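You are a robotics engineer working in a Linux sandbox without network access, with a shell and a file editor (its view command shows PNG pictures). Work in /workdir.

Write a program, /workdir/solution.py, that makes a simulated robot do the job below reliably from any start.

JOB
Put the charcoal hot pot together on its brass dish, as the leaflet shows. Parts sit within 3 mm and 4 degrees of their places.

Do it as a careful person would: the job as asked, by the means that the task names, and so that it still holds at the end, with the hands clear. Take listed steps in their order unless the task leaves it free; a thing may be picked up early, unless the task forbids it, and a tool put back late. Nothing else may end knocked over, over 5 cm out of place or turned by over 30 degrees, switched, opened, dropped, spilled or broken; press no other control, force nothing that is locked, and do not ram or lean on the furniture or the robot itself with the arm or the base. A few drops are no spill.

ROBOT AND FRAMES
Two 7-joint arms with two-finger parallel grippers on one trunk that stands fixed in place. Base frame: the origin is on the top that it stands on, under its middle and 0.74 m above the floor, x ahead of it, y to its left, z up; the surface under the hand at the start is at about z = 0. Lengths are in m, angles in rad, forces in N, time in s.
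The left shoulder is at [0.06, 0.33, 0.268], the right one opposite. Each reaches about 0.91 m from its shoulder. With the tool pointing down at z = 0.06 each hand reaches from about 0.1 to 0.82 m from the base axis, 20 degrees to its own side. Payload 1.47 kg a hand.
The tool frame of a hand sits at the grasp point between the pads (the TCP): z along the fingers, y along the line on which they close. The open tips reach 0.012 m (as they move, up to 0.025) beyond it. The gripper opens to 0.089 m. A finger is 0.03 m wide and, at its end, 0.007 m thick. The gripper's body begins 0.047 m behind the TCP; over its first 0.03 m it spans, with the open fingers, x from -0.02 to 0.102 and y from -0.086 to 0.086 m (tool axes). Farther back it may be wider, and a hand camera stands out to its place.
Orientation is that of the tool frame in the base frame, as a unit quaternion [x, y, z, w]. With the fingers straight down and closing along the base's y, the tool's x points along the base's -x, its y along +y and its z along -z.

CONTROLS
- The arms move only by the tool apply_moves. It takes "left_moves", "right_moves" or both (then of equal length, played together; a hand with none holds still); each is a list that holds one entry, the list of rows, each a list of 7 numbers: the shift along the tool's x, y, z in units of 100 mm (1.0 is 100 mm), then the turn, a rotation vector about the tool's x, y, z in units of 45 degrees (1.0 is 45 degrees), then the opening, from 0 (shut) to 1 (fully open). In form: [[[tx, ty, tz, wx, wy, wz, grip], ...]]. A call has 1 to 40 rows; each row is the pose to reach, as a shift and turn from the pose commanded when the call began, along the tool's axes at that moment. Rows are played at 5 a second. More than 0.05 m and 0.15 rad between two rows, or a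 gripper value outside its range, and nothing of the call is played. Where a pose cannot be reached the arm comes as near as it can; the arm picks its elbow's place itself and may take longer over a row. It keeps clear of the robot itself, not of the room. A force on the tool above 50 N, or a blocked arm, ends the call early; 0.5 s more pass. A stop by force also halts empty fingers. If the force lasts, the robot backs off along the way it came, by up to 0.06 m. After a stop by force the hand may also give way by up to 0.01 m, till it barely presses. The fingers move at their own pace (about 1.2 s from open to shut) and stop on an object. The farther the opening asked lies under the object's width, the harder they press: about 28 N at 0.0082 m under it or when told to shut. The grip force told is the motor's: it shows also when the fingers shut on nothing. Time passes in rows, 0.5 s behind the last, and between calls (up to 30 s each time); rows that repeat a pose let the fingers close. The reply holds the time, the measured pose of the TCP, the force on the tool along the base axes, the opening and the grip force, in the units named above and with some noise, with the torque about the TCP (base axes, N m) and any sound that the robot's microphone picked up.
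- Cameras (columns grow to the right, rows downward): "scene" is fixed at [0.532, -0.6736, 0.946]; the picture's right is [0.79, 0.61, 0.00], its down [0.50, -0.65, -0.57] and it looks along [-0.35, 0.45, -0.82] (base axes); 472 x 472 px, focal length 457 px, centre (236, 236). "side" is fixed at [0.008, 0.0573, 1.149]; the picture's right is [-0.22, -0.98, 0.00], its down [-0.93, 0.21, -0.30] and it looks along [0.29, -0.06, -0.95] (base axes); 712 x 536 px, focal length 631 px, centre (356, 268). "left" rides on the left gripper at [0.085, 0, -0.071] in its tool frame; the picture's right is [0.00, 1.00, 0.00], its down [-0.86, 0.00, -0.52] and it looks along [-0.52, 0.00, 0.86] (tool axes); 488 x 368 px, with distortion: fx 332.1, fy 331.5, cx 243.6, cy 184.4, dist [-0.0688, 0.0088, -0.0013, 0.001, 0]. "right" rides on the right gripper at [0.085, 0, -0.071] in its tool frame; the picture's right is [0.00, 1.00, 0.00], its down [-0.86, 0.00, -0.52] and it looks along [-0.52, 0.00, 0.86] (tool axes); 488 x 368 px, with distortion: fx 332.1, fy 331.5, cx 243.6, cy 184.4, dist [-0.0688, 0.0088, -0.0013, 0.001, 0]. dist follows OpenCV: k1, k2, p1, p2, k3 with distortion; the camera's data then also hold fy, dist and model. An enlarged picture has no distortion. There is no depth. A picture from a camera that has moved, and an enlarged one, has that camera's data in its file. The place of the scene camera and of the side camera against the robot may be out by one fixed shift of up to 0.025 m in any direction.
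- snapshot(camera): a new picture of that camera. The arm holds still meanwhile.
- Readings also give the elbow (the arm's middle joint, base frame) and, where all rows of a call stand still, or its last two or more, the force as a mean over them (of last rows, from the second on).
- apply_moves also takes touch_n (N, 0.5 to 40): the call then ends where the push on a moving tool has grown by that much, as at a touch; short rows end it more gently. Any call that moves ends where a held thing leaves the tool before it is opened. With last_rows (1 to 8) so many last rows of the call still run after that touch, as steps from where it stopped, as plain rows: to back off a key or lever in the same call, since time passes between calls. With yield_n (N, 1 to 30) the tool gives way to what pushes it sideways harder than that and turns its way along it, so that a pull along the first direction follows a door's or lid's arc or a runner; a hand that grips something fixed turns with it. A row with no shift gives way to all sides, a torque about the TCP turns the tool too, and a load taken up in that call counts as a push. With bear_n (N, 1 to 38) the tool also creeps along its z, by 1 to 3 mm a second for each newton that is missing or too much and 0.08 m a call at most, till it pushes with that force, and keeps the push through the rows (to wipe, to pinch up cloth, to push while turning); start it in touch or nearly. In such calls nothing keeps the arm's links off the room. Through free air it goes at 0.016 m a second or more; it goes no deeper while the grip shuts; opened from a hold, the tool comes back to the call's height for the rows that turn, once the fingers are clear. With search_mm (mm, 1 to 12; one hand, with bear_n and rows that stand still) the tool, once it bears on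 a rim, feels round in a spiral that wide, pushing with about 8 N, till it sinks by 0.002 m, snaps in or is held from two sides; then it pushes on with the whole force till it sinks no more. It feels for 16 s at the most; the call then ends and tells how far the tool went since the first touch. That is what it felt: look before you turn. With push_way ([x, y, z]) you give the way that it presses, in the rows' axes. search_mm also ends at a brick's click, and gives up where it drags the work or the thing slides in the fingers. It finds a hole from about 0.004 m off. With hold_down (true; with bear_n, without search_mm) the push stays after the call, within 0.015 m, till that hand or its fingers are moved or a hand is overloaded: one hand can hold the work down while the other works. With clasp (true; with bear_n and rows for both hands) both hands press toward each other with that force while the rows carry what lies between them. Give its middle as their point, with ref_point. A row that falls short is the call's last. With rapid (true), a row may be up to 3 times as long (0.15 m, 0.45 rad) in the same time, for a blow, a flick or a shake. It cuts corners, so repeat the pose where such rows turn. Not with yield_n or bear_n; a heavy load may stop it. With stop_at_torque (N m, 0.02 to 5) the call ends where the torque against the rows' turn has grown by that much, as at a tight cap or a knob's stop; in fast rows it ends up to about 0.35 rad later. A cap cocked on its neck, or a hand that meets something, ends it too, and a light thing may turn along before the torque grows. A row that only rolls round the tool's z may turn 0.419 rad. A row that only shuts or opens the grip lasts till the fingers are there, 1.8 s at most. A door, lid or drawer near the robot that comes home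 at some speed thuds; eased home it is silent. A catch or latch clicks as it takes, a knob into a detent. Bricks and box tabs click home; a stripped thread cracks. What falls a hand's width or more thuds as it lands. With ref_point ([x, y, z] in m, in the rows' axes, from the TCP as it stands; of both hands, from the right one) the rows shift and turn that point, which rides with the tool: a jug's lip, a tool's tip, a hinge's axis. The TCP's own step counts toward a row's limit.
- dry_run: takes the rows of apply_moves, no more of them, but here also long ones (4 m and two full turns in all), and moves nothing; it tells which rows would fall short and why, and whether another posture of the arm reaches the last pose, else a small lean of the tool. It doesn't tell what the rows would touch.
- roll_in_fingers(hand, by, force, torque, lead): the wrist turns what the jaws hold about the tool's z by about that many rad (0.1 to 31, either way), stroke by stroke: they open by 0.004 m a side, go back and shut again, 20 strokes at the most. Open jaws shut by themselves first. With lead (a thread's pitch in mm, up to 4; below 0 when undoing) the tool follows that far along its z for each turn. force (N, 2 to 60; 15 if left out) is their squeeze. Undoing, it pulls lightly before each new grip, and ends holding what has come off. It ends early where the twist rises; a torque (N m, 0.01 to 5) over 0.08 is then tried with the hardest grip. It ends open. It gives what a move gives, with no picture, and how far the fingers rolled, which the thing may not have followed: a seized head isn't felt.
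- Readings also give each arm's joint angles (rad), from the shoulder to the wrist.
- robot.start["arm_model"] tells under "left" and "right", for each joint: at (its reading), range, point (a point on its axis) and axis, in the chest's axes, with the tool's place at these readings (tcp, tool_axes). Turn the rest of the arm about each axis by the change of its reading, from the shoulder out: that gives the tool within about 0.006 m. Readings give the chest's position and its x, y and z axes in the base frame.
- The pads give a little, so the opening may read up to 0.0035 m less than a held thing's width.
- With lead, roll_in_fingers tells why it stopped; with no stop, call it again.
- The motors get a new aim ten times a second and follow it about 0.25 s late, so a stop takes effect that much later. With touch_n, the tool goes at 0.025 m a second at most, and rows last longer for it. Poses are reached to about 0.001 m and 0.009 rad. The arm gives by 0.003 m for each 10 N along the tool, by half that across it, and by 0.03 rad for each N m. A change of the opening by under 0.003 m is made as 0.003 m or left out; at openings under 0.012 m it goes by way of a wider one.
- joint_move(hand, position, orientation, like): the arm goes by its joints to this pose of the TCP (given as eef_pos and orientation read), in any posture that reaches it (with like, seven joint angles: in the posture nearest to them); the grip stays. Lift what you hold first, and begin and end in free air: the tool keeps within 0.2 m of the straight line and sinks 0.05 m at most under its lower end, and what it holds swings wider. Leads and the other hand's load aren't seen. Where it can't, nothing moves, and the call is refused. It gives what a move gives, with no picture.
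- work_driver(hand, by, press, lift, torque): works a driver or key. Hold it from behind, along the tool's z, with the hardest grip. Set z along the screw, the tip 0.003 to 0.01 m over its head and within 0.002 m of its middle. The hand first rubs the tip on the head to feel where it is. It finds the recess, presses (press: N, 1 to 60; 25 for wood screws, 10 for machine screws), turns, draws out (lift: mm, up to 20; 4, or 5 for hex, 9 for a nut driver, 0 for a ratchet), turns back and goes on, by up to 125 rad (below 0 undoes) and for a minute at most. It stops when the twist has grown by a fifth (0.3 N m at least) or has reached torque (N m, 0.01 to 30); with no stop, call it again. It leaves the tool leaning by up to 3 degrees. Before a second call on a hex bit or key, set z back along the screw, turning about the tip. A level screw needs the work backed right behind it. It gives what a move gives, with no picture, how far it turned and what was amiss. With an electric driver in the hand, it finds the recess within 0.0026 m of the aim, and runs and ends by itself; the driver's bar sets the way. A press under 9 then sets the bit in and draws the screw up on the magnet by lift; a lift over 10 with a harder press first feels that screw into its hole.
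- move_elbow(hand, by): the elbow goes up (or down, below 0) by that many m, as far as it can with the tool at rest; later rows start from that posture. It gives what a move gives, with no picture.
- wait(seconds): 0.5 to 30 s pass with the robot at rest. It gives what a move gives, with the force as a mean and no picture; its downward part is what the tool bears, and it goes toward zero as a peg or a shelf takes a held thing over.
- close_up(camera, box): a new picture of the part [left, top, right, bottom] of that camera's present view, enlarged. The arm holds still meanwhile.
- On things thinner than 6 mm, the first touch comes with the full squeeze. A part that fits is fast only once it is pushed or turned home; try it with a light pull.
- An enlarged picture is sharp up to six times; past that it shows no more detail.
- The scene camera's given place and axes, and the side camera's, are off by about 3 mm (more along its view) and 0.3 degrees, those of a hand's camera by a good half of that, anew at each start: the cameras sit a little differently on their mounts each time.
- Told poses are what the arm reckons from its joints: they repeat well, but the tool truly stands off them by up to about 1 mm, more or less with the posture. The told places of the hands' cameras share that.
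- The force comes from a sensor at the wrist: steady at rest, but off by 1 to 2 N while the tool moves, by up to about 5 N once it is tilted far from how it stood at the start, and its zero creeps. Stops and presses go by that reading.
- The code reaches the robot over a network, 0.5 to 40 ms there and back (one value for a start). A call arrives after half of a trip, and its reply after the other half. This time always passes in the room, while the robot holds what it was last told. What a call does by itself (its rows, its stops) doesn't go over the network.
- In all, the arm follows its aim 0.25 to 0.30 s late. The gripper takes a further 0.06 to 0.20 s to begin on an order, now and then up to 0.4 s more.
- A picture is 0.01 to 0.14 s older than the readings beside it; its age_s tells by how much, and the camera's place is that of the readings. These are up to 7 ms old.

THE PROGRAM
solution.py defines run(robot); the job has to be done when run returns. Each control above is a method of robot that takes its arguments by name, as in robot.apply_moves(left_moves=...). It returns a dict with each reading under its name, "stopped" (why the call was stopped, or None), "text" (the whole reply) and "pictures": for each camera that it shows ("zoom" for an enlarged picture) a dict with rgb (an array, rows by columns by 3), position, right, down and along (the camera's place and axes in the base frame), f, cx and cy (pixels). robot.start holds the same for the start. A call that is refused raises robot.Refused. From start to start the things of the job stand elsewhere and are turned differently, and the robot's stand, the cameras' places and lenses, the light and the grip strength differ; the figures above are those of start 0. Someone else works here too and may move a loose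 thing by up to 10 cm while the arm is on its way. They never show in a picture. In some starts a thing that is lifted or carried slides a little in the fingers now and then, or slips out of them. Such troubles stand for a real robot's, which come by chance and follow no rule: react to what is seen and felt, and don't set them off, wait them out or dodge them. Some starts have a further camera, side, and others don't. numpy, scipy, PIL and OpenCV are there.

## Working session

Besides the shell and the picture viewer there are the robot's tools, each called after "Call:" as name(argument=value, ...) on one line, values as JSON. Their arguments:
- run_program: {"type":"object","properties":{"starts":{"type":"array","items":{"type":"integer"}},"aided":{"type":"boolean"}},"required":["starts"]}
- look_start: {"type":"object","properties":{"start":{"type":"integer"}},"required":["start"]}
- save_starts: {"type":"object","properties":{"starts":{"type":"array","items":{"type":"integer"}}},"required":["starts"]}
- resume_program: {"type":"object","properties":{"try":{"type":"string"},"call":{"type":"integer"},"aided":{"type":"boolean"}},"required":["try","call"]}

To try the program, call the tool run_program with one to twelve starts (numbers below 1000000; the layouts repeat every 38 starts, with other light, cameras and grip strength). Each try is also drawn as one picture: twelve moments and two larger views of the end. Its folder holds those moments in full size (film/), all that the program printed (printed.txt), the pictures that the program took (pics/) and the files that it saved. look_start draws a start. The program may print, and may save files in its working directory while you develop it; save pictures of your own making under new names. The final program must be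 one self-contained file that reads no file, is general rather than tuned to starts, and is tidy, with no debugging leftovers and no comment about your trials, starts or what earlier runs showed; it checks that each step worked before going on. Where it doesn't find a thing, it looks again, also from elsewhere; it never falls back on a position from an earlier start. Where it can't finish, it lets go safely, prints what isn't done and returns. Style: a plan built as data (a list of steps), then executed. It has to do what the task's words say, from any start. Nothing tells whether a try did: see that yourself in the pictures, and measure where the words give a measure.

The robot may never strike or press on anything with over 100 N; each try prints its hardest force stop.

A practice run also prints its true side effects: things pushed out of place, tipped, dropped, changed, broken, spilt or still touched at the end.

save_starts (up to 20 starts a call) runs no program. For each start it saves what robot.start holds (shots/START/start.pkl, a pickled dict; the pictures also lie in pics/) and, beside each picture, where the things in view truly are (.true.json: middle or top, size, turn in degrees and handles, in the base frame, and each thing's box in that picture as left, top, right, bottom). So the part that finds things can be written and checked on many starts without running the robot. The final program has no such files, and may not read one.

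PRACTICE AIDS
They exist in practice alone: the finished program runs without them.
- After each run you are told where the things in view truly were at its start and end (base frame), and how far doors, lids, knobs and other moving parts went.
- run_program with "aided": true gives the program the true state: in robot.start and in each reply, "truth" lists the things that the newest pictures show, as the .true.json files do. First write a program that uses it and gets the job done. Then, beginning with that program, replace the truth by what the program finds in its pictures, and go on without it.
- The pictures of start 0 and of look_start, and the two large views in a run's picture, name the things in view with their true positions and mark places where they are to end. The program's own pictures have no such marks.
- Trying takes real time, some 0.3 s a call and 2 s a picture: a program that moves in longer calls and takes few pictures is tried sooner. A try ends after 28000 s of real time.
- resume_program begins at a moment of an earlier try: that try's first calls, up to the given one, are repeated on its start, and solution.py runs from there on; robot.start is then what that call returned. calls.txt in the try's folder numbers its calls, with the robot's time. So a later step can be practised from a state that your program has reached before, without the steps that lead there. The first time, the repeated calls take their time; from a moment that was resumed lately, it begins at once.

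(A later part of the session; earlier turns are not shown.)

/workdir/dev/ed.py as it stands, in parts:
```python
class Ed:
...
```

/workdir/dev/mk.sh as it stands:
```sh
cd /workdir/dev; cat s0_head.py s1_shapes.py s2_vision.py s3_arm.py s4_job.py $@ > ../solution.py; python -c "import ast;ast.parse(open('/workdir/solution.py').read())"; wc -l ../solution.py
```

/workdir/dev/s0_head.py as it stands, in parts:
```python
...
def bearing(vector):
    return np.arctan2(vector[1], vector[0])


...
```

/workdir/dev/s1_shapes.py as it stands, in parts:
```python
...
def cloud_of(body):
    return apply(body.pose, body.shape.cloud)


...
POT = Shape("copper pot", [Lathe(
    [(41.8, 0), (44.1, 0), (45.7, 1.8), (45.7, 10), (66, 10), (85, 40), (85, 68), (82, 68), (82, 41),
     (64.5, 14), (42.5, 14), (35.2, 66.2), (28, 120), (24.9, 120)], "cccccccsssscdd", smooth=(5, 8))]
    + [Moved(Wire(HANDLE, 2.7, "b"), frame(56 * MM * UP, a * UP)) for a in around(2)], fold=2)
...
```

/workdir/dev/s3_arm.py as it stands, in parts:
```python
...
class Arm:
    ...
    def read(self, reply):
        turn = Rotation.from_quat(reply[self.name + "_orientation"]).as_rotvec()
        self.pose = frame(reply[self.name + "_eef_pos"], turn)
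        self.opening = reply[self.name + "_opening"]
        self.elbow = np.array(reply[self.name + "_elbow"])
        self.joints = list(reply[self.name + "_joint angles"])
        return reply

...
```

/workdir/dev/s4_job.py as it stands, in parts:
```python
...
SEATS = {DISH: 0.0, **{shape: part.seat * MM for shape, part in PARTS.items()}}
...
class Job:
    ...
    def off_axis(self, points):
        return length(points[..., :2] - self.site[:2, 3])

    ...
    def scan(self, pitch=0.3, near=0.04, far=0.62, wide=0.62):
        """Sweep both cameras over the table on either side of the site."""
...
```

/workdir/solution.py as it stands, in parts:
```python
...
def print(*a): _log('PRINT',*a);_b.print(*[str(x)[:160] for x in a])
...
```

```bash
cd /workdir/dev && sed -n 381,730p s4_job.py
```

```text
    def close_look(self, arm, *bodies):
        """A picture of the hot pot and of the bodies over it."""
        return arm.look(np.vstack([cloud_of(body) for body in [*self.stack(), *bodies]]))

    def side_views(self, *bodies):
        """Pictures of the hot pot from the left and from the right."""
        for arm in self.arms:
            self.stand_by(arm)
        return [self.close_look(arm, *bodies) for arm in self.arms]

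    def check_site(self):
        """Make sure that the dish is where it was."""
        for arm in self.arms:
            self.stand_by(arm)
            site = self.sight(self.close_look(arm))
            if site is not None:
                self.site = site
                return
        self.find_site()

    def relate(self, body, views):
        """Where a part is, measured in each view against its base so that camera errors cancel.

        Gives None if the part does not show there, or if it is held and its base does not show.
        """
        base, others = PARTS[body.shape].base, self.bodies(but=body.shape)
        firmness, pull, sites = np.zeros((6, 6)), np.zeros(6), []
        for view in views:
            score, seen = best_fit(body, [view], others)
            if score < CONVINCING:
                firmness += inverse(LAST_KNOWN)
                continue
            step, spread = step_between(body, seen), doubt(seen, view, others, FREE)
            site = self.sight(view, seen)
            if site is None:
                spread += UNSEEN
            else:
                sites.append(site)
                blockers = [seen, *self.bodies(but=base)]
                below = Body(base, frame(self.offsets[base] + SEATS[base] * UP) @ site)
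                below = fit(below, [view], blockers, 1.5 * MM, SNUG)
                step -= step_between(self.seated(base), below)
                spread += doubt(below, view, blockers, SNUG)
            firmness += inverse(spread)
            pull += inverse(spread) @ step
        if not pull.any() or not sites and any(arm.held for arm in self.arms):
            return None
        on_site = inverse(self.site) @ nudged(body, np.linalg.solve(firmness, pull)).pose
        self.site = mean_pose(sites or [self.site])
        return Body(body.shape, self.site @ on_site)

    # ------------------------------------------------------------ handling things

    def crowding(self, arm, tool, opening, bodies):
        """How tight the hand's way to a pose is: 0 with room to spare, infinite in collision."""
        points = arm.cloud(tool, opening)
        points = np.vstack([points - share * APPROACH * tool[:3, 2] for share in (0, 0.5, 1)])
        room = min(clearance(points, [*bodies, self.other(arm).column], 0.02), self.off_walls(points))
        height = points[:, 2].min()
        if room < MM or height < 4 * MM:
            return np.inf
        return (1 - room / 0.02) ** 2 + 100 * max(0, BOARDS - height)

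    def choose_grasp(self, arm, body, grips, goals):
        """The easiest grip, grasp and goal pose for a body; `goals` lists the poses for a grasp."""
        others, options = self.bodies(but=body.shape), []
        for grip in grips:
            for grasp, oddness in grip.options(body.shape.fold):
                tool = body.pose @ grasp
                lean = tilt_of(tool @ FLIP)
                cost = arm.strain(tool) + 0.8 * oddness + 0.6 * lean + 0.3 * sum(
                    length(turn_of(inverse(tool) @ earlier)) < 0.5 for earlier in self.tried)
                if lean < LEAN and cost < np.inf:
                    options.append((cost, grip, grasp))
        choices = []
        for cost, grip, grasp in sorted(options, key=lambda option: option[0]):
            if len(choices) >= 12 and cost > -choices[11][0]:
                break
            tool = body.pose @ grasp
            if clearance(cloud_of(body), arm.limbs(tool, grip.opening), MM) < 0.3 * MM:
                continue
            cost += self.crowding(arm, tool, grip.opening, others)
            if cost < np.inf:
                cost += not self.overlooks(arm, drawn_back(tool), middle_of(body))
                ends = ranked((-arm.strain(goal @ grasp) - 6 * tilt_of(goal), goal)
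                              for goal in goals(grasp) if tilt_of(goal @ grasp @ FLIP) < LEAN)
                rated = ((ease - cost - self.crowding(arm, goal @ grasp, grip.width + 7 * MM, others),
                          grip, grasp, goal) for ease, goal in ends if ease > -np.inf)
                free = (choice for choice in rated if choice[0] > -np.inf)
                choices = ranked([*choices, *itertools.islice(free, 6)])
        for _, grip, grasp, goal in choices[:24]:
            tool = body.pose @ grasp
            if self.can_travel(arm, drawn_back(tool), tool, lifted(tool, 0.06),
                               lifted(goal @ grasp, 0.06), goal @ grasp):
                return grip, grasp, goal
            self.tried.append(tool)
        return None

    def pick(self, body, grips, goals):
        """Take a part up; gives the arm that holds it and the goal pose that suits its grasp."""
        shape, others, nearer = body.shape, self.bodies(but=body.shape), self.arm_for(middle_of(body))
        for arm, step_aside in itertools.product((nearer, self.other(nearer)), (self.stand_by, self.park)):
            step_aside(self.other(arm))
            choice = self.choose_grasp(arm, body, grips, goals)
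            if choice:
                break
        else:
            raise NoGrasp(f"neither hand has a way to take the {shape.name} as it lies")
        grip, grasp, goal = choice
        self.tried.append(body.pose @ grasp)
        self.make_way(arm, [body.pose @ grasp])
        arm.grip(grip.opening)
        self.travel(arm, drawn_back(body.pose @ grasp))
        score, body = best_fit(body, [arm.look(cloud_of(body))], others, LEVEL)
        if score < CONVINCING:
            raise Trouble(f"the {shape.name} has moved")
        arm.feel(body.pose @ grasp, 6, 5 * MM)
        if length((inverse(arm.pose) @ body.pose @ grasp)[:3, 3]) > 5 * MM:
            raise Trouble(f"the fingers met something on their way to the {shape.name}")
        arm.grip(0)
        if abs(arm.opening - grip.width) > min(5 * MM, 0.7 * grip.width):
            raise Trouble(f"the fingers missed the {shape.name}")
        arm.note_load(body)
        self.taken = body.pose, arm.opening
        del self.loose[shape]
        arm.go(lifted(arm.pose, 0.025), step=0.01)
        score, body = best_fit(arm.load(), [arm.look(cloud_of(arm.load()))], others)
        if score >= CONVINCING:
            arm.note_load(body)
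        return arm, goal

    def over_seat(self, body, height):
        """The pose above a part's seat that is nearest to how the part is turned.

        It lies halfway between the axes of the part's base and of the dish, lest errors add up.
        """
        turn, fold = yaw_of(body.pose) - yaw_of(self.site), body.shape.fold
        if fold:
            turn -= wrap(turn, 2 * np.pi / fold)
        offset = self.offsets[PARTS[body.shape].base] / 2
        return frame(offset + (SEATS[body.shape] + height) * UP) @ self.site @ spun(turn)

    def sits(self, body, shift=2.3 * MM, turn=3 * DEG):
        return is_near(self.over_seat(body, 0), body.pose, shift, turn)

    def still_holds(self, arm):
        width = self.taken[1]
        return abs(arm.opening - width) < min(8 * MM, 0.6 * width)

    def line_up(self, arm, height):
        """Bring the held part level and square over its seat, with the other hand watching."""
        self.stand_by(self.other(arm))
        for _ in range(4):
            if not self.still_holds(arm):
                raise Trouble(f"the {arm.held.shape.name} has slipped from the fingers")
            side, own = (self.close_look(hand, arm.load()) for hand in (self.other(arm), arm))
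            side.fingers += arm.limbs()
            body = self.relate(arm.load(), [side, own])
            if not body:
                raise Trouble(f"the {arm.held.shape.name} is not over its seat")
            arm.note_load(body)
            arm.go(arm.placing(self.over_seat(body, height)), step=0.01)
            if length(cloud_of(body) - cloud_of(arm.load())).max() < 4 * MM:
                return
        raise Trouble(f"the {body.shape.name} does not keep still in the fingers")

    def insert(self, arm, seat):
        """Carry the held part over its seat and lower it, from halt to halt, until it rests there."""
        shape = arm.held.shape
        halts = np.array(PARTS[shape].halts) * MM
        self.travel(arm, arm.placing(lifted(seat, halts[0])))
        for halt, below in zip(halts, halts[1:]):
            for aside in [0 * UP] + [MM * heading(angle) for angle in around(3)]:
                self.line_up(arm, halt)
                start, goal = arm.pose, frame(aside) @ arm.placing(self.over_seat(arm.load(), below))
                arm.feel(goal, 4, 2 * MM if below == halts[-1] else 5 * MM)
                if arm.pose[2, 3] - goal[2, 3] < 2.7 * MM:
                    break
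                arm.go(start, step=0.01)
            else:
                raise Trouble(f"the {shape.name} does not go down")

    def let_go(self, arm):
        """Open the fingers a little and draw the hand back."""
        if arm.held:
            self.loose[arm.held.shape], arm.held = arm.load(), None
        if arm.asked_opening == 0:
            arm.grip(max(arm.opening + 7 * MM, 14 * MM))
        with suppress(OutOfReach):
            arm.feel(drawn_back(arm.pose), 8, 5 * MM)

    def free_spot(self, arm, shape):
        """A bare, even place on the arm's side of the dish where a part can be stood."""
        middle = self.site[:3, 3] + (-0.04, 0.27 * arm.side, 0)
        sweep = Sweep(self.look_at(arm, middle, 0.38), middle[:2] - 0.12, middle[:2] + 0.12)
        disc = np.vstack([ring(r, 5 * MM)[:, :3] for r in np.arange(0.005, shape.radius + 0.02, 0.004)])
        clutter = sum(np.hypot(*sweep.under(point)[:2]) for point in disc) / len(disc)
        taken = np.vstack([cloud_of(body)[::3, :2] for body in self.bodies(but=shape) + [self.seated(POT)]])
        spots = []
        for row, column in itertools.product(range(0, len(clutter), 3), repeat=2):
            spot = middle + (column * sweep.CELL - 0.12, row * sweep.CELL - 0.12, 0)
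            room = length(taken - spot[:2]).min() - shape.radius
            strain = arm.strain(pointing_down(spot + 0.05 * UP, bearing(spot - arm.shoulder)))
            spots.append((20 * min(room, 0.06) - 10 * clutter[row, column] - strain, spot))
        return ranked(spots)[0][1]

    def set_down(self, arm, pose):
        """Stand the held part at a pose on the table or a board."""
        goal = arm.placing(pose)
        self.make_way(arm, [goal])
        self.travel(arm, lifted(goal, 0.03))
        arm.feel(lifted(goal, -0.015), 6, 3 * MM)
        self.let_go(arm)

    def set_aside(self, shape):
        """Take a part to a free spot, and leave it there as upright as one grasp allows."""
        spot = self.free_spot(self.arm_for(middle_of(self.loose[shape])), shape)
        self.set_down(*self.pick(self.locate(shape), PARTS[shape].grips,
                                 lambda grasp: resting_poses(shape, grasp, spot)))

    def make_room(self):
        """Stand parts further off if they lie where the hot pot will be."""
        for shape in list(PARTS)[1:]:
            if self.off_axis(cloud_of(self.loose[shape])).min() < (0.1 if SEATS[shape] > SEATS[POT] else 0.06):
                self.set_aside(shape)

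    def fit_part(self, shape):
        """Fetch a part, put it on its seat and check from both sides that it sits there."""
        self.check_site()
        body = self.locate(shape)
        if self.tried and self.built[-1] is not DISH and self.off_axis(cloud_of(body)).min() > LID.radius:
            self.review(self.built[-1], self.side_views())
        if not self.sits(body, 1.5 * MM, 2 * DEG):
            seats = [self.seated(shape).pose @ spun(turn) for turn in around(shape.fold or 12)]
            try:
                arm, seat = self.pick(body, PARTS[shape].grips[:1], lambda grasp: seats)
            except NoGrasp:
                self.set_aside(shape)
                raise
            self.insert(arm, seat)
            self.let_go(arm)
        views = self.side_views(self.loose[shape])
        body = self.relate(self.loose[shape], views)
        if not (body and self.sits(body)):
            raise Trouble(f"the {shape.name} does not sit in its place")
        del self.loose[shape]
        self.built.append(shape)
        self.note_offset(body)
        self.tried.clear()
        if LID in self.built[:-1]:
            self.review(LID, views)
        if abs(wrap(yaw_of(self.site) - self.window, np.pi)) > 3.5 * DEG:
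            self.go_back_to(POT)

    def review(self, shape, views):
        """Check that a fitted part has not been jolted off its seat."""
        body = self.relate(self.seated(shape), views)
        if not (body and self.sits(body, 2.8 * MM, 3.7 * DEG)):
            self.go_back_to(shape)
        self.note_offset(body)

    def note_offset(self, body):
        self.offsets[body.shape] = (body.pose - self.site)[:3, 3] * (1, 1, 0)

    def go_back_to(self, shape):
        """Take off what stands on a part that has to be fitted again."""
        while shape in self.built:
            top = self.built.pop()
            self.loose[top] = self.seated(top)
            if top is not shape:
                self.set_aside(top)
        raise Trouble(f"the {shape.name} has left its seat")

    def build_up_to(self, shape):
        """Fit a part, after any earlier one that had to come off again."""
        while shape not in self.built:
            self.fit_part(next(part for part in PARTS if part not in self.built))

    def clear_hands(self):
        """Put back what a hand still holds, and take both hands out to their sides."""
        for arm in self.arms:
            if arm.held:
                arm.grip(0)
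                if self.still_holds(arm):
                    self.set_down(arm, self.taken[0])
                    continue
                body = arm.load()
                floor = SEATS[body.shape] if self.off_axis(body.pose[:3, 3]) < 0.015 else BOARDS
                arm.note_load(Body(body.shape, lifted(body.pose, floor - body.pose[2, 3])))
            if arm.asked_opening < FULL_OPENING:
                self.let_go(arm)
        for arm in sorted(self.arms, key=lambda arm: arm.side * (arm.pose[1, 3] - self.site[1, 3])):
            self.park(arm)

    def give_up(self):
        """Leave nothing in the hands: what cannot be put back is lowered onto what is under it."""
        for _ in range(2):
            with suppress(Trouble):
                self.clear_hands()
            for arm in [arm for arm in self.arms if arm.held]:
                with suppress(Trouble):
                    arm.feel(lifted(arm.pose, -cloud_of(arm.load())[:, 2].min()), 6, 3 * MM)
                    self.let_go(arm)


# ---------------------------------------------------------------- the plan

Step = namedtuple("Step", "title action arguments", defaults=[()])
PLAN = [
    Step("find the brass dish", Job.find_site),
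    Step("calibrate the hand cameras", Job.calibrate),
    Step("find the parts", Job.survey),
    Step("make room round the dish", Job.make_room),
    Step("fit the ash pan", Job.build_up_to, [PAN]),
    Step("fit the fire stand", Job.build_up_to, [STAND]),
    Step("find the fire stand's window", Job.find_window),
    Step("fit the iron grate", Job.build_up_to, [GRATE]),
    Step("fit the charcoal briquette", Job.build_up_to, [BRIQUETTE]),
    Step("fit the copper pot", Job.build_up_to, [POT]),
    Step("fit the broth divider", Job.build_up_to, [DIVIDER]),
    Step("fit the ring lid", Job.build_up_to, [LID]),
    Step("fit the chimney pipe", Job.build_up_to, [PIPE]),
    Step("fit the damper cap", Job.build_up_to, [CAP]),
    Step("take the hands clear", Job.clear_hands)]


def carry_out(job, step):
    """Do one step, and again with clear hands after trouble; tells whether it got done."""
    job.tried.clear()
    for attempt in range(TRIES):
        try:
            if attempt:
                job.clear_hands()
            step.action(job, *step.arguments)
            return True
        except Trouble as trouble:
            print(f"{step.title}: {trouble}")
    return False


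def run(robot):
    job = Job(robot)
    for number, step in enumerate(PLAN):
        if not carry_out(job, step):
            job.give_up()
            print("Not done:", "; ".join(left.title for left in PLAN[number:]))
            return
    print("The hot pot is put together.")
```

```bash
cd /workdir/dev && cp -r s0_head.py s1_shapes.py s2_vision.py s3_arm.py s4_job.py $(mkdir -p bak027 && echo bak027/) && python - <<'EOF'
from ed import Ed
with Ed('s4_job.py') as e:
    e("sweep = self.scan(0.3)", "sweep = self.scan()")
    e("""        sights = [(middle, bearing(middle - arm.shoulder) + arm.side * turn, 0.6, 0.3) for turn in (-1.9, 0, 1.9)]
""", """        ahead = bearing(middle - arm.shoulder)
        sights = [(middle, ahead + arm.side * turn, 0.6, 0.3) for turn in (-1.9, 0, 1.9)]
""")
    e("""            if self.off_axis(cloud_of(self.loose[shape])).min() < (0.1 if SEATS[shape] > SEATS[POT] else 0.06):
""", """            room = 0.1 if SEATS[shape] > SEATS[POT] else 0.06
            if self.off_axis(cloud_of(self.loose[shape])).min() < room:
""")
EOF
sh mk.sh; awk 'length>111{print FILENAME": "FNR": "length}' ../solution.py; grep -n -B3 -A1 '^# -----' ../solution.py | head -70
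python - <<'EOF'
import ast,collections
src=open('/workdir/solution.py').read()
t=ast.parse(src)
uses=collections.Counter()
for n in ast.walk(t):
    if isinstance(n,ast.Name) and isinstance(n.ctx,ast.Load): uses[n.id]+=1
    if isinstance(n,ast.Attribute) and isinstance(n.ctx,ast.Load): uses[n.attr]+=1
for n in ast.walk(t):
    if isinstance(n,(ast.FunctionDef,ast.ClassDef)) and not uses[n.name] and not n.name.startswith('__'): print('unused def',n.name)
    if isinstance(n,ast.Name) and isinstance(n.ctx,ast.Store) and not uses[n.id] and n.id!='_': print('unused',n.id,n.lineno)
    if isinstance(n,ast.Attribute) and isinstance(n.ctx,ast.Store) and not uses[n.attr]: print('unused attr',n.attr,n.lineno)
# per-function unused locals/args
for f in ast.walk(t):
    if isinstance(f,ast.FunctionDef):
        loads={n.id for n in ast.walk(f) if isinstance(n,ast.Name) and isinstance(n.ctx,ast.Load)}
        for n in ast.walk(f):
            if isinstance(n,ast.Name) and isinstance(n.ctx,ast.Store) and n.id not in loads and n.id!='_': print('local',f.name,n.id)
        for a in f.args.args:
            if a.arg not in loads and a.arg!='self': print('arg',f.name,a.arg)
EOF
grep -n -i -E "open\(|truth|debug|trial|start [0-9]|earlier|TODO|imwrite|pickle" ../solution.py; ls /workdir; ls /workdir/runs 2>/dev/null | tail -5
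```

```text
1713 ../solution.py
30-    """A part lies so that no hand can take it to where it is wanted."""
31-
32-
33:# ---------------------------------------------------------------- poses (4 x 4 matrices)
34-
--
119-    return frame(position, (0, 0, yaw)) @ FLIP @ pitched(pitch)
120-
121-
122:# ---------------------------------------------------------------- shapes (given in mm)
123-
--
417-    return [Body(FINGER, tool @ spun(side) @ pad) for side in (0, np.pi)]
418-
419-
420:# ---------------------------------------------------------------- fitting shapes to pictures
421-
--
776-               if length(middle_of(body) - apply(pose, shape.middle)) < body.shape.bound + shape.bound)
777-
778-
779:# ---------------------------------------------------------------- one arm
780-
--
980-        return View(picture, told @ frame(self.camera_error), tool, self.opening)
981-
982-
983:# ---------------------------------------------------------------- how the parts are handled
984-
--
1668-                    self.let_go(arm)
1669-
1670-
1671:# ---------------------------------------------------------------- the plan
1672-
unused def run
arg contours eye
1112:    def in_the_open(self, arm, pose):
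1124:        start, end = self.in_the_open(arm, arm.pose), self.in_the_open(arm, goal)
1436:                    length(turn_of(inverse(tool) @ earlier)) < 0.5 for earlier in self.tried)
1640:        """Fit a part, after any earlier one that had to come off again."""
dev
pics
runs
shots
solution.py
start0
summ.py
026_start79
026_start81
026_start85
026_start93
026_start96
```

```bash
cd /workdir/dev && timeout 500 python t4.py 0 2>&1 | tail -8; cd /workdir/runs; grep -c -E "STOP|SHORT|TEST MOVE FAILED|does not go down" 026_*/printed.txt; grep -h -E "TEST MOVE FAILED|does not go down" 026_*/printed.txt | head; cd /workdir/dev; sh mk.sh; tail -5 ../solution.py
```

```text
0 [ 0.39 -0.05] 13 rows 1894 arm gap 34 ['cal:strainl4'] 13
026_start115/printed.txt:0
026_start127/printed.txt:0
026_start78/printed.txt:0
026_start79/printed.txt:0
026_start81/printed.txt:0
026_start85/printed.txt:0
026_start93/printed.txt:0
026_start96/printed.txt:0
1713 ../solution.py
        if not carry_out(job, step):
            job.give_up()
            print("Not done:", "; ".join(left.title for left in PLAN[number:]))
            return
    print("The hot pot is put together.")
```

Call:
run_program(starts=[152,154,156,158,160,162,164,166,168,170,172,176])

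```text
start 152: the program ran to its end; ended at 933 s after 476 calls; force stops 0; side effects: none; picture: runs/027_start152/film.png
truly, at the start (base frame, m): brass dish middle [0.394, -0.05, 0.01], turned 5.0 degrees; ash pan middle [0.201, 0.129, 0.023], turned 163.0 degrees; brass fire stand middle [0.207, 0.301, 0.041], turned -27.0 degrees; iron grate middle [0.198, -0.271, 0.025], turned 29.0 degrees; charcoal briquette middle [0.322, 0.128, 0.03], turned -117.0 degrees; copper hot pot middle [0.414, 0.361, 0.07], turned -98.0 degrees; broth divider middle [0.214, -0.524, 0.026], turned 133.0 degrees; copper ring lid middle [0.464, -0.437, 0.032], turned 161.0 degrees; chimney pipe middle [0.426, 0.173, 0.036], turned -171.0 degrees; damper cap middle [0.413, -0.199, 0.027], turned 78.0 degrees; white board middle [0.314, 0.258, 0.005], turned -92.0 degrees; hot pot leaflet middle [0.645, -0.038, 0.133], turned -92.0 degrees; cream board middle [0.354, -0.345, 0.005], turned -86.0 degrees
truly, at the end (base frame, m): brass dish middle [0.394, -0.05, 0.01], turned 5.0 degrees; ash pan middle [0.394, -0.05, 0.018], turned 163.0 degrees; brass fire stand middle [0.394, -0.05, 0.036], turned -58.0 degrees; iron grate middle [0.394, -0.05, 0.06], turned 1.0 degrees; charcoal briquette middle [0.393, -0.05, 0.071], turned -179.0 degrees; copper hot pot middle [0.393, -0.05, 0.117], turned -59.0 degrees; broth divider middle [0.409, -0.041, 0.094], turned -59.0 degrees; copper ring lid middle [0.393, -0.051, 0.141], turned 122.0 degrees; chimney pipe middle [0.393, -0.051, 0.191], turned 167.0 degrees; damper cap middle [0.393, -0.051, 0.227], turned -145.0 degrees; cream board middle [0.354, -0.345, 0.005], turned -86.0 degrees; white board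 middle [0.314, 0.258, 0.005], turned -92.0 degrees; bamboo tray middle [0.528, 0.65, 0.011], turned -90.0 degrees
fit the iron grate: the right hand was stopped in row 9 (right hand): the held thing left the tool; the commanded pose is now the measured one
fit the damper cap: the right hand was stopped in row 7 (right hand): the held thing left the tool; the commanded pose is now the measured one
The hot pot is put together.

start 154: the program ran to its end; ended at 940 s after 469 calls; force stops 0; side effects: none; picture: runs/027_start154/film.png
truly, at the start (base frame, m): brass dish middle [0.278, -0.162, 0.01], turned 5.0 degrees; ash pan middle [0.173, 0.042, 0.018], turned -136.0 degrees; brass fire stand middle [0.183, 0.203, 0.038], turned -68.0 degrees; iron grate middle [0.234, -0.387, 0.025], turned -14.0 degrees; charcoal briquette middle [0.333, 0.034, 0.03], turned 61.0 degrees; copper hot pot middle [0.5, 0.232, 0.07], turned 176.0 degrees; broth divider middle [0.183, -0.551, 0.026], turned 55.0 degrees; copper ring lid middle [0.527, -0.585, 0.031], turned 172.0 degrees; chimney pipe middle [0.481, -0.017, 0.036], turned 10.0 degrees; damper cap middle [0.34, -0.384, 0.027], turned -12.0 degrees; hot pot leaflet middle [0.638, -0.17, 0.133], turned -90.0 degrees; cream board middle [0.36, -0.524, 0.005], turned -89.0 degrees; white board middle [0.363, 0.14, 0.005], turned -90.0 degrees
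truly, at the end (base frame, m): brass dish middle [0.278, -0.162, 0.01], turned 5.0 degrees; ash pan middle [0.277, -0.161, 0.018], turned -167.0 degrees; brass fire stand middle [0.278, -0.162, 0.036], turned -130.0 degrees; iron grate middle [0.278, -0.162, 0.06], turned 50.0 degrees; charcoal briquette middle [0.278, -0.162, 0.071], turned 50.0 degrees; copper hot pot middle [0.278, -0.162, 0.117], turned -130.0 degrees; copper ring lid middle [0.279, -0.161, 0.141], turned 51.0 degrees; chimney pipe middle [0.278, -0.162, 0.191], turned -24.0 degrees; damper cap middle [0.277, -0.161, 0.227], turned 38.0 degrees; cream board middle [0.36, -0.524, 0.005], turned -89.0 degrees; white board middle [0.363, 0.14, 0.005], turned -90.0 degrees; bamboo tray middle [0.528, 0.5, 0.011], turned -90.0 degrees
fit the broth divider: the right hand was stopped in row 4 (right hand): the held thing left the tool; the commanded pose is now the measured one
fit the ring lid: the right hand was stopped in row 9 (right hand): the held thing left the tool; the commanded pose is now the measured one
The hot pot is put together.

start 156: the program ran to its end; ended at 777 s after 394 calls; force stops 0; side effects: none; picture: runs/027_start156/film.png
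truly, at the start (base frame, m): brass dish middle [0.393, -0.195, 0.01], turned -14.0 degrees; ash pan middle [0.22, -0.016, 0.023], turned -45.0 degrees; brass fire stand middle [0.137, 0.133, 0.038], turned -113.0 degrees; iron grate middle [0.191, -0.418, 0.025], turned 87.0 degrees; charcoal briquette middle [0.341, -0.006, 0.03], turned 17.0 degrees; copper hot pot middle [0.43, 0.235, 0.07], turned 79.0 degrees; broth divider middle [0.253, -0.597, 0.033], turned -107.0 degrees; copper ring lid middle [0.478, -0.553, 0.032], turned -30.0 degrees; chimney pipe middle [0.461, 0.049, 0.036], turned -69.0 degrees; damper cap middle [0.319, -0.37, 0.027], turned -168.0 degrees; hot pot leaflet middle [0.637, -0.181, 0.133], turned -87.0 degrees; cream board middle [0.346, -0.492, 0.005], turned -92.0 degrees; white board middle [0.324, 0.148, 0.005], turned -81.0 degrees
truly, at the end (base frame, m): brass dish middle [0.393, -0.195, 0.01], turned -14.0 degrees; ash pan middle [0.394, -0.195, 0.018], turned -46.0 degrees; brass fire stand middle [0.394, -0.195, 0.036], turned -83.0 degrees; iron grate middle [0.394, -0.195, 0.06], turned 128.0 degrees; charcoal briquette middle [0.394, -0.195, 0.071], turned 38.0 degrees; copper hot pot middle [0.394, -0.196, 0.117], turned 98.0 degrees; broth divider middle [0.412, -0.193, 0.094], turned -83.0 degrees; copper ring lid middle [0.394, -0.196, 0.141], turned 98.0 degrees; chimney pipe middle [0.394, -0.195, 0.191], turned -93.0 degrees; damper cap middle [0.394, -0.194, 0.227], turned -134.0 degrees; white board middle [0.324, 0.148, 0.005], turned -81.0 degrees; cream board middle [0.346, -0.492, 0.005], turned -92.0 degrees; bamboo tray middle [0.528, 0.5, 0.011], turned -90.0 degrees
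The hot pot is put together.

start 158: the program ran to its end; ended at 1573 s after 766 calls; force stops 0; side effects: none; picture: runs/027_start158/film.png
truly, at the start (base frame, m): brass dish middle [0.403, -0.161, 0.01], turned -88.0 degrees; ash pan middle [0.206, 0.029, 0.023], turned -124.0 degrees; brass fire stand middle [0.187, 0.17, 0.039], turned 24.0 degrees; iron grate middle [0.274, -0.35, 0.025], turned -101.0 degrees; charcoal briquette middle [0.341, 0.039, 0.03], turned -126.0 degrees; copper hot pot middle [0.495, 0.233, 0.07], turned -29.0 degrees; broth divider middle [0.166, -0.586, 0.026], turned 114.0 degrees; copper ring lid middle [0.487, -0.588, 0.03], turned -63.0 degrees; chimney pipe middle [0.435, -0.054, 0.032], turned -5.0 degrees; damper cap middle [0.423, -0.304, 0.023], turned 100.0 degrees; white board middle [0.363, 0.14, 0.005], turned -90.0 degrees; hot pot leaflet middle [0.647, -0.14, 0.133], turned -92.0 degrees; cream board middle [0.356, -0.474, 0.005], turned -92.0 degrees
truly, at the end (base frame, m): brass dish middle [0.403, -0.161, 0.01], turned -88.0 degrees; ash pan middle [0.404, -0.16, 0.018], turned -124.0 degrees; brass fire stand middle [0.404, -0.161, 0.036], turned 85.0 degrees; iron grate middle [0.404, -0.161, 0.06], turned -66.0 degrees; charcoal briquette middle [0.404, -0.161, 0.071], turned -156.0 degrees; copper hot pot middle [0.402, -0.16, 0.117], turned -96.0 degrees; broth divider middle [0.384, -0.159, 0.094], turned 85.0 degrees; copper ring lid middle [0.404, -0.162, 0.141], turned -96.0 degrees; chimney pipe middle [0.252, -0.433, 0.036], turned 106.0 degrees; damper cap middle [0.476, -0.55, 0.027], turned 152.0 degrees; cream board middle [0.356, -0.474, 0.005], turned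 -92.0 degrees; white board middle [0.363, 0.14, 0.005], turned -90.0 degrees; bamboo tray middle [0.528, 0.5, 0.011], turned -90.0 degrees
fit the damper cap: the ring lid has left its seat
fit the damper cap: neither hand has a way to take the ring lid as it lies
fit the damper cap: neither hand has a way to take the ring lid as it lies
fit the damper cap: neither hand has a way to take the ring lid as it lies
fit the damper cap: neither hand has a way to take the ring lid as it lies
fit the damper cap: neither hand has a way to take the ring lid as it lies
fit the damper cap: neither hand has a way to take the ring lid as it lies
fit the damper cap: neither hand has a way to take the ring lid as it lies
Not done: fit the damper cap; take the hands clear

start 160: the program ran to its end; ended at 752 s after 390 calls; force stops 0; side effects: none; picture: runs/027_start160/film.png
truly, at the start (base frame, m): brass dish middle [0.406, -0.046, 0.01], turned -71.0 degrees; ash pan middle [0.181, 0.128, 0.019], turned 59.0 degrees; brass fire stand middle [0.24, 0.266, 0.041], turned -177.0 degrees; iron grate middle [0.276, -0.314, 0.025], turned -95.0 degrees; charcoal briquette middle [0.327, 0.129, 0.03], turned -55.0 degrees; copper hot pot middle [0.479, 0.315, 0.07], turned -115.0 degrees; broth divider middle [0.195, -0.506, 0.029], turned -134.0 degrees; copper ring lid middle [0.402, -0.476, 0.032], turned -3.0 degrees; chimney pipe middle [0.449, 0.132, 0.036], turned -90.0 degrees; damper cap middle [0.418, -0.28, 0.027], turned -123.0 degrees; white board middle [0.364, 0.247, 0.005], turned -90.0 degrees; hot pot leaflet middle [0.638, -0.07, 0.133], turned -90.0 degrees; cream board middle [0.363, -0.38, 0.005], turned -90.0 degrees
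truly, at the end (base frame, m): brass dish middle [0.406, -0.046, 0.01], turned -71.0 degrees; ash pan middle [0.407, -0.046, 0.018], turned 89.0 degrees; brass fire stand middle [0.407, -0.046, 0.036], turned 123.0 degrees; charcoal briquette middle [0.407, -0.046, 0.071], turned -57.0 degrees; copper hot pot middle [0.406, -0.046, 0.117], turned -57.0 degrees; copper ring lid middle [0.407, -0.046, 0.141], turned -57.0 degrees; chimney pipe middle [0.406, -0.046, 0.191], turned -117.0 degrees; damper cap middle [0.406, -0.045, 0.227], turned -91.0 degrees; cream board middle [0.363, -0.38, 0.005], turned -90.0 degrees; white board middle [0.364, 0.247, 0.005], turned -90.0 degrees; bamboo tray middle [0.528, 0.6, 0.011], turned -90.0 degrees
The hot pot is put together.

start 162: the program ran to its end; ended at 750 s after 388 calls; force stops 0; side effects: none; picture: runs/027_start162/film.png
truly, at the start (base frame, m): brass dish middle [0.312, -0.206, 0.01], turned -114.0 degrees; ash pan middle [0.152, -0.015, 0.013], turned -147.0 degrees; brass fire stand middle [0.224, 0.156, 0.041], turned 92.0 degrees; iron grate middle [0.219, -0.423, 0.025], turned -83.0 degrees; charcoal briquette middle [0.303, 0.028, 0.03], turned 139.0 degrees; copper hot pot middle [0.448, 0.236, 0.07], turned 91.0 degrees; broth divider middle [0.161, -0.585, 0.029], turned -130.0 degrees; copper ring lid middle [0.472, -0.595, 0.031], turned 133.0 degrees; chimney pipe middle [0.467, -0.01, 0.036], turned -34.0 degrees; damper cap middle [0.418, -0.378, 0.027], turned 3.0 degrees; white board middle [0.36, 0.142, 0.005], turned -91.0 degrees; hot pot leaflet middle [0.646, -0.165, 0.133], turned -90.0 degrees; cream board middle [0.335, -0.51, 0.005], turned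 -83.0 degrees
truly, at the end (base frame, m): brass dish middle [0.312, -0.206, 0.01], turned -114.0 degrees; ash pan middle [0.312, -0.205, 0.018], turned -147.0 degrees; brass fire stand middle [0.312, -0.205, 0.036], turned 61.0 degrees; iron grate middle [0.313, -0.206, 0.06], turned -29.0 degrees; charcoal briquette middle [0.312, -0.206, 0.071], turned 121.0 degrees; copper hot pot middle [0.31, -0.205, 0.117], turned 62.0 degrees; broth divider middle [0.295, -0.197, 0.094], turned 62.0 degrees; copper ring lid middle [0.31, -0.205, 0.141], turned 62.0 degrees; chimney pipe middle [0.311, -0.206, 0.191], turned -62.0 degrees; damper cap middle [0.311, -0.206, 0.227], turned 36.0 degrees; white board middle [0.36, 0.142, 0.005], turned -91.0 degrees; cream board middle [0.335, -0.51, 0.005], turned -83.0 degrees; bamboo tray middle [0.528, 0.5, 0.011], turned -90.0 degrees
The hot pot is put together.

start 164: the program ran to its end; ended at 790 s after 405 calls; force stops 0; side effects: none; picture: runs/027_start164/film.png
truly, at the start (base frame, m): brass dish middle [0.321, -0.151, 0.01], turned 69.0 degrees; ash pan middle [0.154, 0.017, 0.013], turned 103.0 degrees; brass fire stand middle [0.199, 0.207, 0.041], turned -173.0 degrees; iron grate middle [0.194, -0.349, 0.024], turned -34.0 degrees; charcoal briquette middle [0.366, 0.059, 0.03], turned -69.0 degrees; copper hot pot middle [0.43, 0.244, 0.07], turned -17.0 degrees; broth divider middle [0.232, -0.605, 0.031], turned 78.0 degrees; copper ring lid middle [0.502, -0.572, 0.031], turned 52.0 degrees; chimney pipe middle [0.438, 0.05, 0.036], turned -87.0 degrees; damper cap middle [0.354, -0.336, 0.027], turned 147.0 degrees; hot pot leaflet middle [0.646, -0.176, 0.133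], turned -89.0 degrees; white board middle [0.348, 0.161, 0.005], turned -87.0 degrees; cream board middle [0.363, -0.48, 0.005], turned -90.0 degrees
truly, at the end (base frame, m): brass dish middle [0.321, -0.151, 0.01], turned 69.0 degrees; ash pan middle [0.321, -0.151, 0.018], turned 103.0 degrees; brass fire stand middle [0.321, -0.151, 0.036], turned -143.0 degrees; iron grate middle [0.321, -0.152, 0.06], turned 7.0 degrees; charcoal briquette middle [0.321, -0.151, 0.071], turned -84.0 degrees; copper hot pot middle [0.321, -0.152, 0.117], turned -144.0 degrees; broth divider middle [0.304, -0.153, 0.094], turned 96.0 degrees; copper ring lid middle [0.321, -0.152, 0.141], turned 37.0 degrees; chimney pipe middle [0.321, -0.152, 0.191], turned -110.0 degrees; damper cap middle [0.321, -0.151, 0.227], turned -173.0 degrees; cream board middle [0.363, -0.48, 0.005], turned -90.0 degrees; white board middle [0.348, 0.161, 0.005], turned -87.0 degrees; bamboo tray middle [0.528, 0.5, 0.011], turned -90.0 degrees
The hot pot is put together.

start 166: the program ran to its end; ended at 887 s after 416 calls; force stops 0; side effects: none; picture: runs/027_start166/film.png
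truly, at the start (base frame, m): brass dish middle [0.395, -0.169, 0.01], turned -86.0 degrees; ash pan middle [0.162, 0.037, 0.013], turned 0.0 degrees; brass fire stand middle [0.242, 0.19, 0.041], turned 4.0 degrees; iron grate middle [0.235, -0.321, 0.025], turned 86.0 degrees; charcoal briquette middle [0.355, -0.034, 0.026], turned 65.0 degrees; copper hot pot middle [0.425, 0.185, 0.07], turned -90.0 degrees; copper ring lid middle [0.469, -0.57, 0.032], turned -75.0 degrees; chimney pipe middle [0.448, 0.025, 0.036], turned -90.0 degrees; damper cap middle [0.341, -0.356, 0.027], turned 106.0 degrees; white board middle [0.363, 0.14, 0.005], turned -90.0 degrees; hot pot leaflet middle [0.646, -0.157, 0.133], turned -92.0 degrees; cream board middle [0.359, -0.479, 0.005], turned -87.0 degrees
truly, at the end (base frame, m): brass dish middle [0.395, -0.169, 0.01], turned -86.0 degrees; ash pan middle [0.347, -0.129, 0.031], turned -14.0 degrees; brass fire stand middle [0.242, 0.19, 0.041], turned 4.0 degrees; iron grate middle [0.235, -0.321, 0.025], turned 86.0 degrees; charcoal briquette middle [0.355, -0.034, 0.026], turned 65.0 degrees; copper hot pot middle [0.425, 0.185, 0.07], turned -90.0 degrees; broth divider middle [0.193, -0.492, 0.031], turned -169.0 degrees; copper ring lid middle [0.469, -0.57, 0.032], turned -75.0 degrees; chimney pipe middle [0.448, 0.025, 0.036], turned -90.0 degrees; damper cap middle [0.341, -0.356, 0.027], turned 106.0 degrees; white board middle [0.363, 0.14, 0.005], turned -90.0 degrees; cream board middle [0.359, -0.479, 0.005], turned -87.0 degrees; bamboo tray middle [0.528, 0.5, 0.011], turned -90.0 degrees
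fit the ash pan: the left hand was stopped in row 13 (left hand): the held thing left the tool; the commanded pose is now the measured one
fit the ash pan: the left hand was stopped in row 11 (left hand): the held thing left the tool; the commanded pose is now the measured one
fit the ash pan: the ash pan has moved
fit the ash pan: the ash pan has moved
fit the ash pan: the ash pan has moved
fit the ash pan: the right hand fell short
fit the ash pan: the right hand fell short
fit the ash pan: the ash pan has moved
Not done: fit the ash pan; fit the fire stand; find the fire stand's window; fit the iron grate; fit the charcoal briquette; fit the copper pot; fit the broth divider; fit the ring lid; fit the chimney pipe; fit the damper cap; take the hands clear

start 168: the program ran to its end; ended at 1355 s after 625 calls; force stops 0; side effects: none; picture: runs/027_start168/film.png
truly, at the start (base frame, m): brass dish middle [0.337, -0.084, 0.01], turned -170.0 degrees; ash pan middle [0.16, 0.167, 0.013], turned -119.0 degrees; brass fire stand middle [0.229, 0.315, 0.041], turned 50.0 degrees; iron grate middle [0.231, -0.365, 0.025], turned 80.0 degrees; charcoal briquette middle [0.34, 0.134, 0.03], turned -91.0 degrees; copper hot pot middle [0.434, 0.331, 0.07], turned -113.0 degrees; broth divider middle [0.217, -0.524, 0.029], turned -95.0 degrees; copper ring lid middle [0.511, -0.474, 0.032], turned -61.0 degrees; chimney pipe middle [0.44, 0.138, 0.036], turned -91.0 degrees; damper cap middle [0.483, -0.27, 0.027], turned 33.0 degrees; white board middle [0.357, 0.254, 0.005], turned -91.0 degrees; hot pot leaflet middle [0.637, -0.028, 0.133], turned -89.0 degrees; cream board middle [0.36, -0.41, 0.005], turned -89.0 degrees
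truly, at the end (base frame, m): brass dish middle [0.337, -0.084, 0.01], turned -170.0 degrees; ash pan middle [0.337, -0.084, 0.018], turned -119.0 degrees; brass fire stand middle [0.336, -0.085, 0.036], turned -101.0 degrees; iron grate middle [0.337, -0.085, 0.06], turned 139.0 degrees; charcoal briquette middle [0.337, -0.085, 0.071], turned -100.0 degrees; copper hot pot middle [0.337, -0.083, 0.117], turned -101.0 degrees; broth divider middle [0.327, -0.098, 0.094], turned 140.0 degrees; copper ring lid middle [0.335, -0.084, 0.141], turned -96.0 degrees; chimney pipe middle [0.44, 0.138, 0.036], turned -91.0 degrees; damper cap middle [0.483, -0.27, 0.027], turned 33.0 degrees; white board middle [0.357, 0.254, 0.005], turned -91.0 degrees; cream board middle [0.36, -0.41, 0.005], turned -89.0 degrees; bamboo tray middle [0.528, 0.6, 0.011], turned -90.0 degrees
fit the ring lid: the ring lid does not sit in its place
fit the ring lid: neither hand has a way to take the ring lid as it lies
fit the ring lid: neither hand has a way to take the ring lid as it lies
fit the ring lid: neither hand has a way to take the ring lid as it lies
fit the ring lid: neither hand has a way to take the ring lid as it lies
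fit the ring lid: neither hand has a way to take the ring lid as it lies
fit the ring lid: neither hand has a way to take the ring lid as it lies
fit the ring lid: neither hand has a way to take the ring lid as it lies
Not done: fit the ring lid; fit the chimney pipe; fit the damper cap; take the hands clear

start 170: the program ran to its end; ended at 925 s after 464 calls; force stops 0; side effects: none; picture: runs/027_start170/film.png
truly, at the start (base frame, m): brass dish middle [0.416, -0.162, 0.01], turned -96.0 degrees; ash pan middle [0.209, -0.004, 0.023], turned 58.0 degrees; brass fire stand middle [0.187, 0.221, 0.039], turned 60.0 degrees; iron grate middle [0.194, -0.347, 0.025], turned 10.0 degrees; charcoal briquette middle [0.306, -0.015, 0.03], turned 19.0 degrees; copper hot pot middle [0.488, 0.249, 0.07], turned 34.0 degrees; broth divider middle [0.201, -0.563, 0.029], turned -58.0 degrees; copper ring lid middle [0.486, -0.564, 0.029], turned 73.0 degrees; chimney pipe middle [0.438, -0.053, 0.032], turned 111.0 degrees; damper cap middle [0.38, -0.356, 0.027], turned -91.0 degrees; hot pot leaflet middle [0.642, -0.183, 0.133], turned -89.0 degrees; white board middle [0.363, 0.14, 0.005], turned -90.0 degrees; cream board middle [0.348, -0.439, 0.005], turned -90.0 degrees
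truly, at the end (base frame, m): brass dish middle [0.416, -0.162, 0.01], turned -96.0 degrees; ash pan middle [0.417, -0.161, 0.018], turned 88.0 degrees; brass fire stand middle [0.416, -0.161, 0.036], turned -31.0 degrees; iron grate middle [0.416, -0.162, 0.06], turned 59.0 degrees; charcoal briquette middle [0.417, -0.161, 0.071], turned 29.0 degrees; copper hot pot middle [0.415, -0.161, 0.117], turned -31.0 degrees; broth divider middle [0.424, -0.178, 0.094], turned -151.0 degrees; copper ring lid middle [0.416, -0.162, 0.141], turned 150.0 degrees; chimney pipe middle [0.416, -0.161, 0.191], turned -162.0 degrees; damper cap middle [0.415, -0.161, 0.227], turned -85.0 degrees; white board middle [0.363, 0.14, 0.005], turned -90.0 degrees; cream board middle [0.348, -0.439, 0.005], turned -90.0 degrees; bamboo tray middle [0.528, 0.5, 0.011], turned -90.0 degrees
fit the damper cap: the damper cap has moved
The hot pot is put together.

start 172: the program ran to its end; ended at 1025 s after 491 calls; force stops 0; side effects: none; picture: runs/027_start172/film.png
truly, at the start (base frame, m): brass dish middle [0.296, -0.218, 0.01], turned -89.0 degrees; ash pan middle [0.138, -0.059, 0.02], turned 126.0 degrees; brass fire stand middle [0.208, 0.151, 0.041], turned -173.0 degrees; iron grate middle [0.105, -0.484, 0.02], turned -137.0 degrees; charcoal briquette middle [0.283, -0.062, 0.03], turned -170.0 degrees; copper hot pot middle [0.441, 0.146, 0.07], turned 167.0 degrees; broth divider middle [0.143, -0.671, 0.029], turned -128.0 degrees; copper ring lid middle [0.479, -0.592, 0.031], turned -164.0 degrees; chimney pipe middle [0.375, -0.039, 0.036], turned 52.0 degrees; damper cap middle [0.374, -0.382, 0.023], turned 54.0 degrees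; cream board middle [0.31, -0.556, 0.005], turned -88.0 degrees; hot pot leaflet middle [0.598, -0.242, 0.133], turned -89.0 degrees; white board middle [0.313, 0.09, 0.005], turned -90.0 degrees
truly, at the end (base frame, m): brass dish middle [0.296, -0.218, 0.01], turned -89.0 degrees; ash pan middle [0.297, -0.218, 0.018], turned 68.0 degrees; brass fire stand middle [0.296, -0.218, 0.036], turned -175.0 degrees; charcoal briquette middle [0.297, -0.219, 0.071], turned -175.0 degrees; copper hot pot middle [0.297, -0.219, 0.117], turned -175.0 degrees; broth divider middle [0.312, -0.206, 0.094], turned -55.0 degrees; copper ring lid middle [0.296, -0.218, 0.141], turned 5.0 degrees; chimney pipe middle [0.296, -0.217, 0.191], turned 31.0 degrees; damper cap middle [0.296, -0.217, 0.227], turned 126.0 degrees; cream board middle [0.31, -0.556, 0.005], turned -88.0 degrees; white board middle [0.313, 0.09, 0.005], turned -90.0 degrees; bamboo tray middle [0.478, 0.45, 0.011], turned -90.0 degrees
fit the iron grate: the right hand was stopped in row 8 (right hand): the held thing left the tool; the commanded pose is now the measured one
fit the broth divider: the right hand was stopped in row 7 (right hand): the held thing left the tool; the commanded pose is now the measured one
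The hot pot is put together.

start 176: the program ran to its end; ended at 747 s after 385 calls; force stops 0; side effects: none; picture: runs/027_start176/film.png
truly, at the start (base frame, m): brass dish middle [0.4, -0.071, 0.01], turned -110.0 degrees; ash pan middle [0.174, 0.095, 0.018], turned -20.0 degrees; brass fire stand middle [0.266, 0.334, 0.041], turned -3.0 degrees; iron grate middle [0.25, -0.258, 0.025], turned -167.0 degrees; charcoal briquette middle [0.349, 0.142, 0.03], turned -88.0 degrees; copper hot pot middle [0.488, 0.339, 0.07], turned -95.0 degrees; broth divider middle [0.167, -0.447, 0.028], turned 86.0 degrees; copper ring lid middle [0.491, -0.501, 0.03], turned 66.0 degrees; chimney pipe middle [0.449, 0.15, 0.036], turned -88.0 degrees; damper cap middle [0.357, -0.248, 0.027], turned -43.0 degrees; white board middle [0.36, 0.262, 0.005], turned -88.0 degrees; hot pot leaflet middle [0.638, -0.07, 0.133], turned -90.0 degrees; cream board middle [0.363, -0.402, 0.005], turned -89.0 degrees
truly, at the end (base frame, m): brass dish middle [0.4, -0.071, 0.01], turned -110.0 degrees; ash pan middle [0.401, -0.071, 0.018], turned -18.0 degrees; brass fire stand middle [0.4, -0.072, 0.036], turned -64.0 degrees; iron grate middle [0.4, -0.072, 0.06], turned -154.0 degrees; charcoal briquette middle [0.4, -0.071, 0.071], turned -64.0 degrees; copper hot pot middle [0.401, -0.072, 0.117], turned -64.0 degrees; broth divider middle [0.399, -0.09, 0.094], turned 176.0 degrees; copper ring lid middle [0.4, -0.072, 0.141], turned 116.0 degrees; chimney pipe middle [0.401, -0.071, 0.191], turned -92.0 degrees; damper cap middle [0.401, -0.071, 0.227], turned -16.0 degrees; white board middle [0.36, 0.262, 0.005], turned -88.0 degrees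; cream board middle [0.363, -0.402, 0.005], turned -89.0 degrees; bamboo tray middle [0.528, 0.6, 0.011], turned -90.0 degrees
The hot pot is put together.
```

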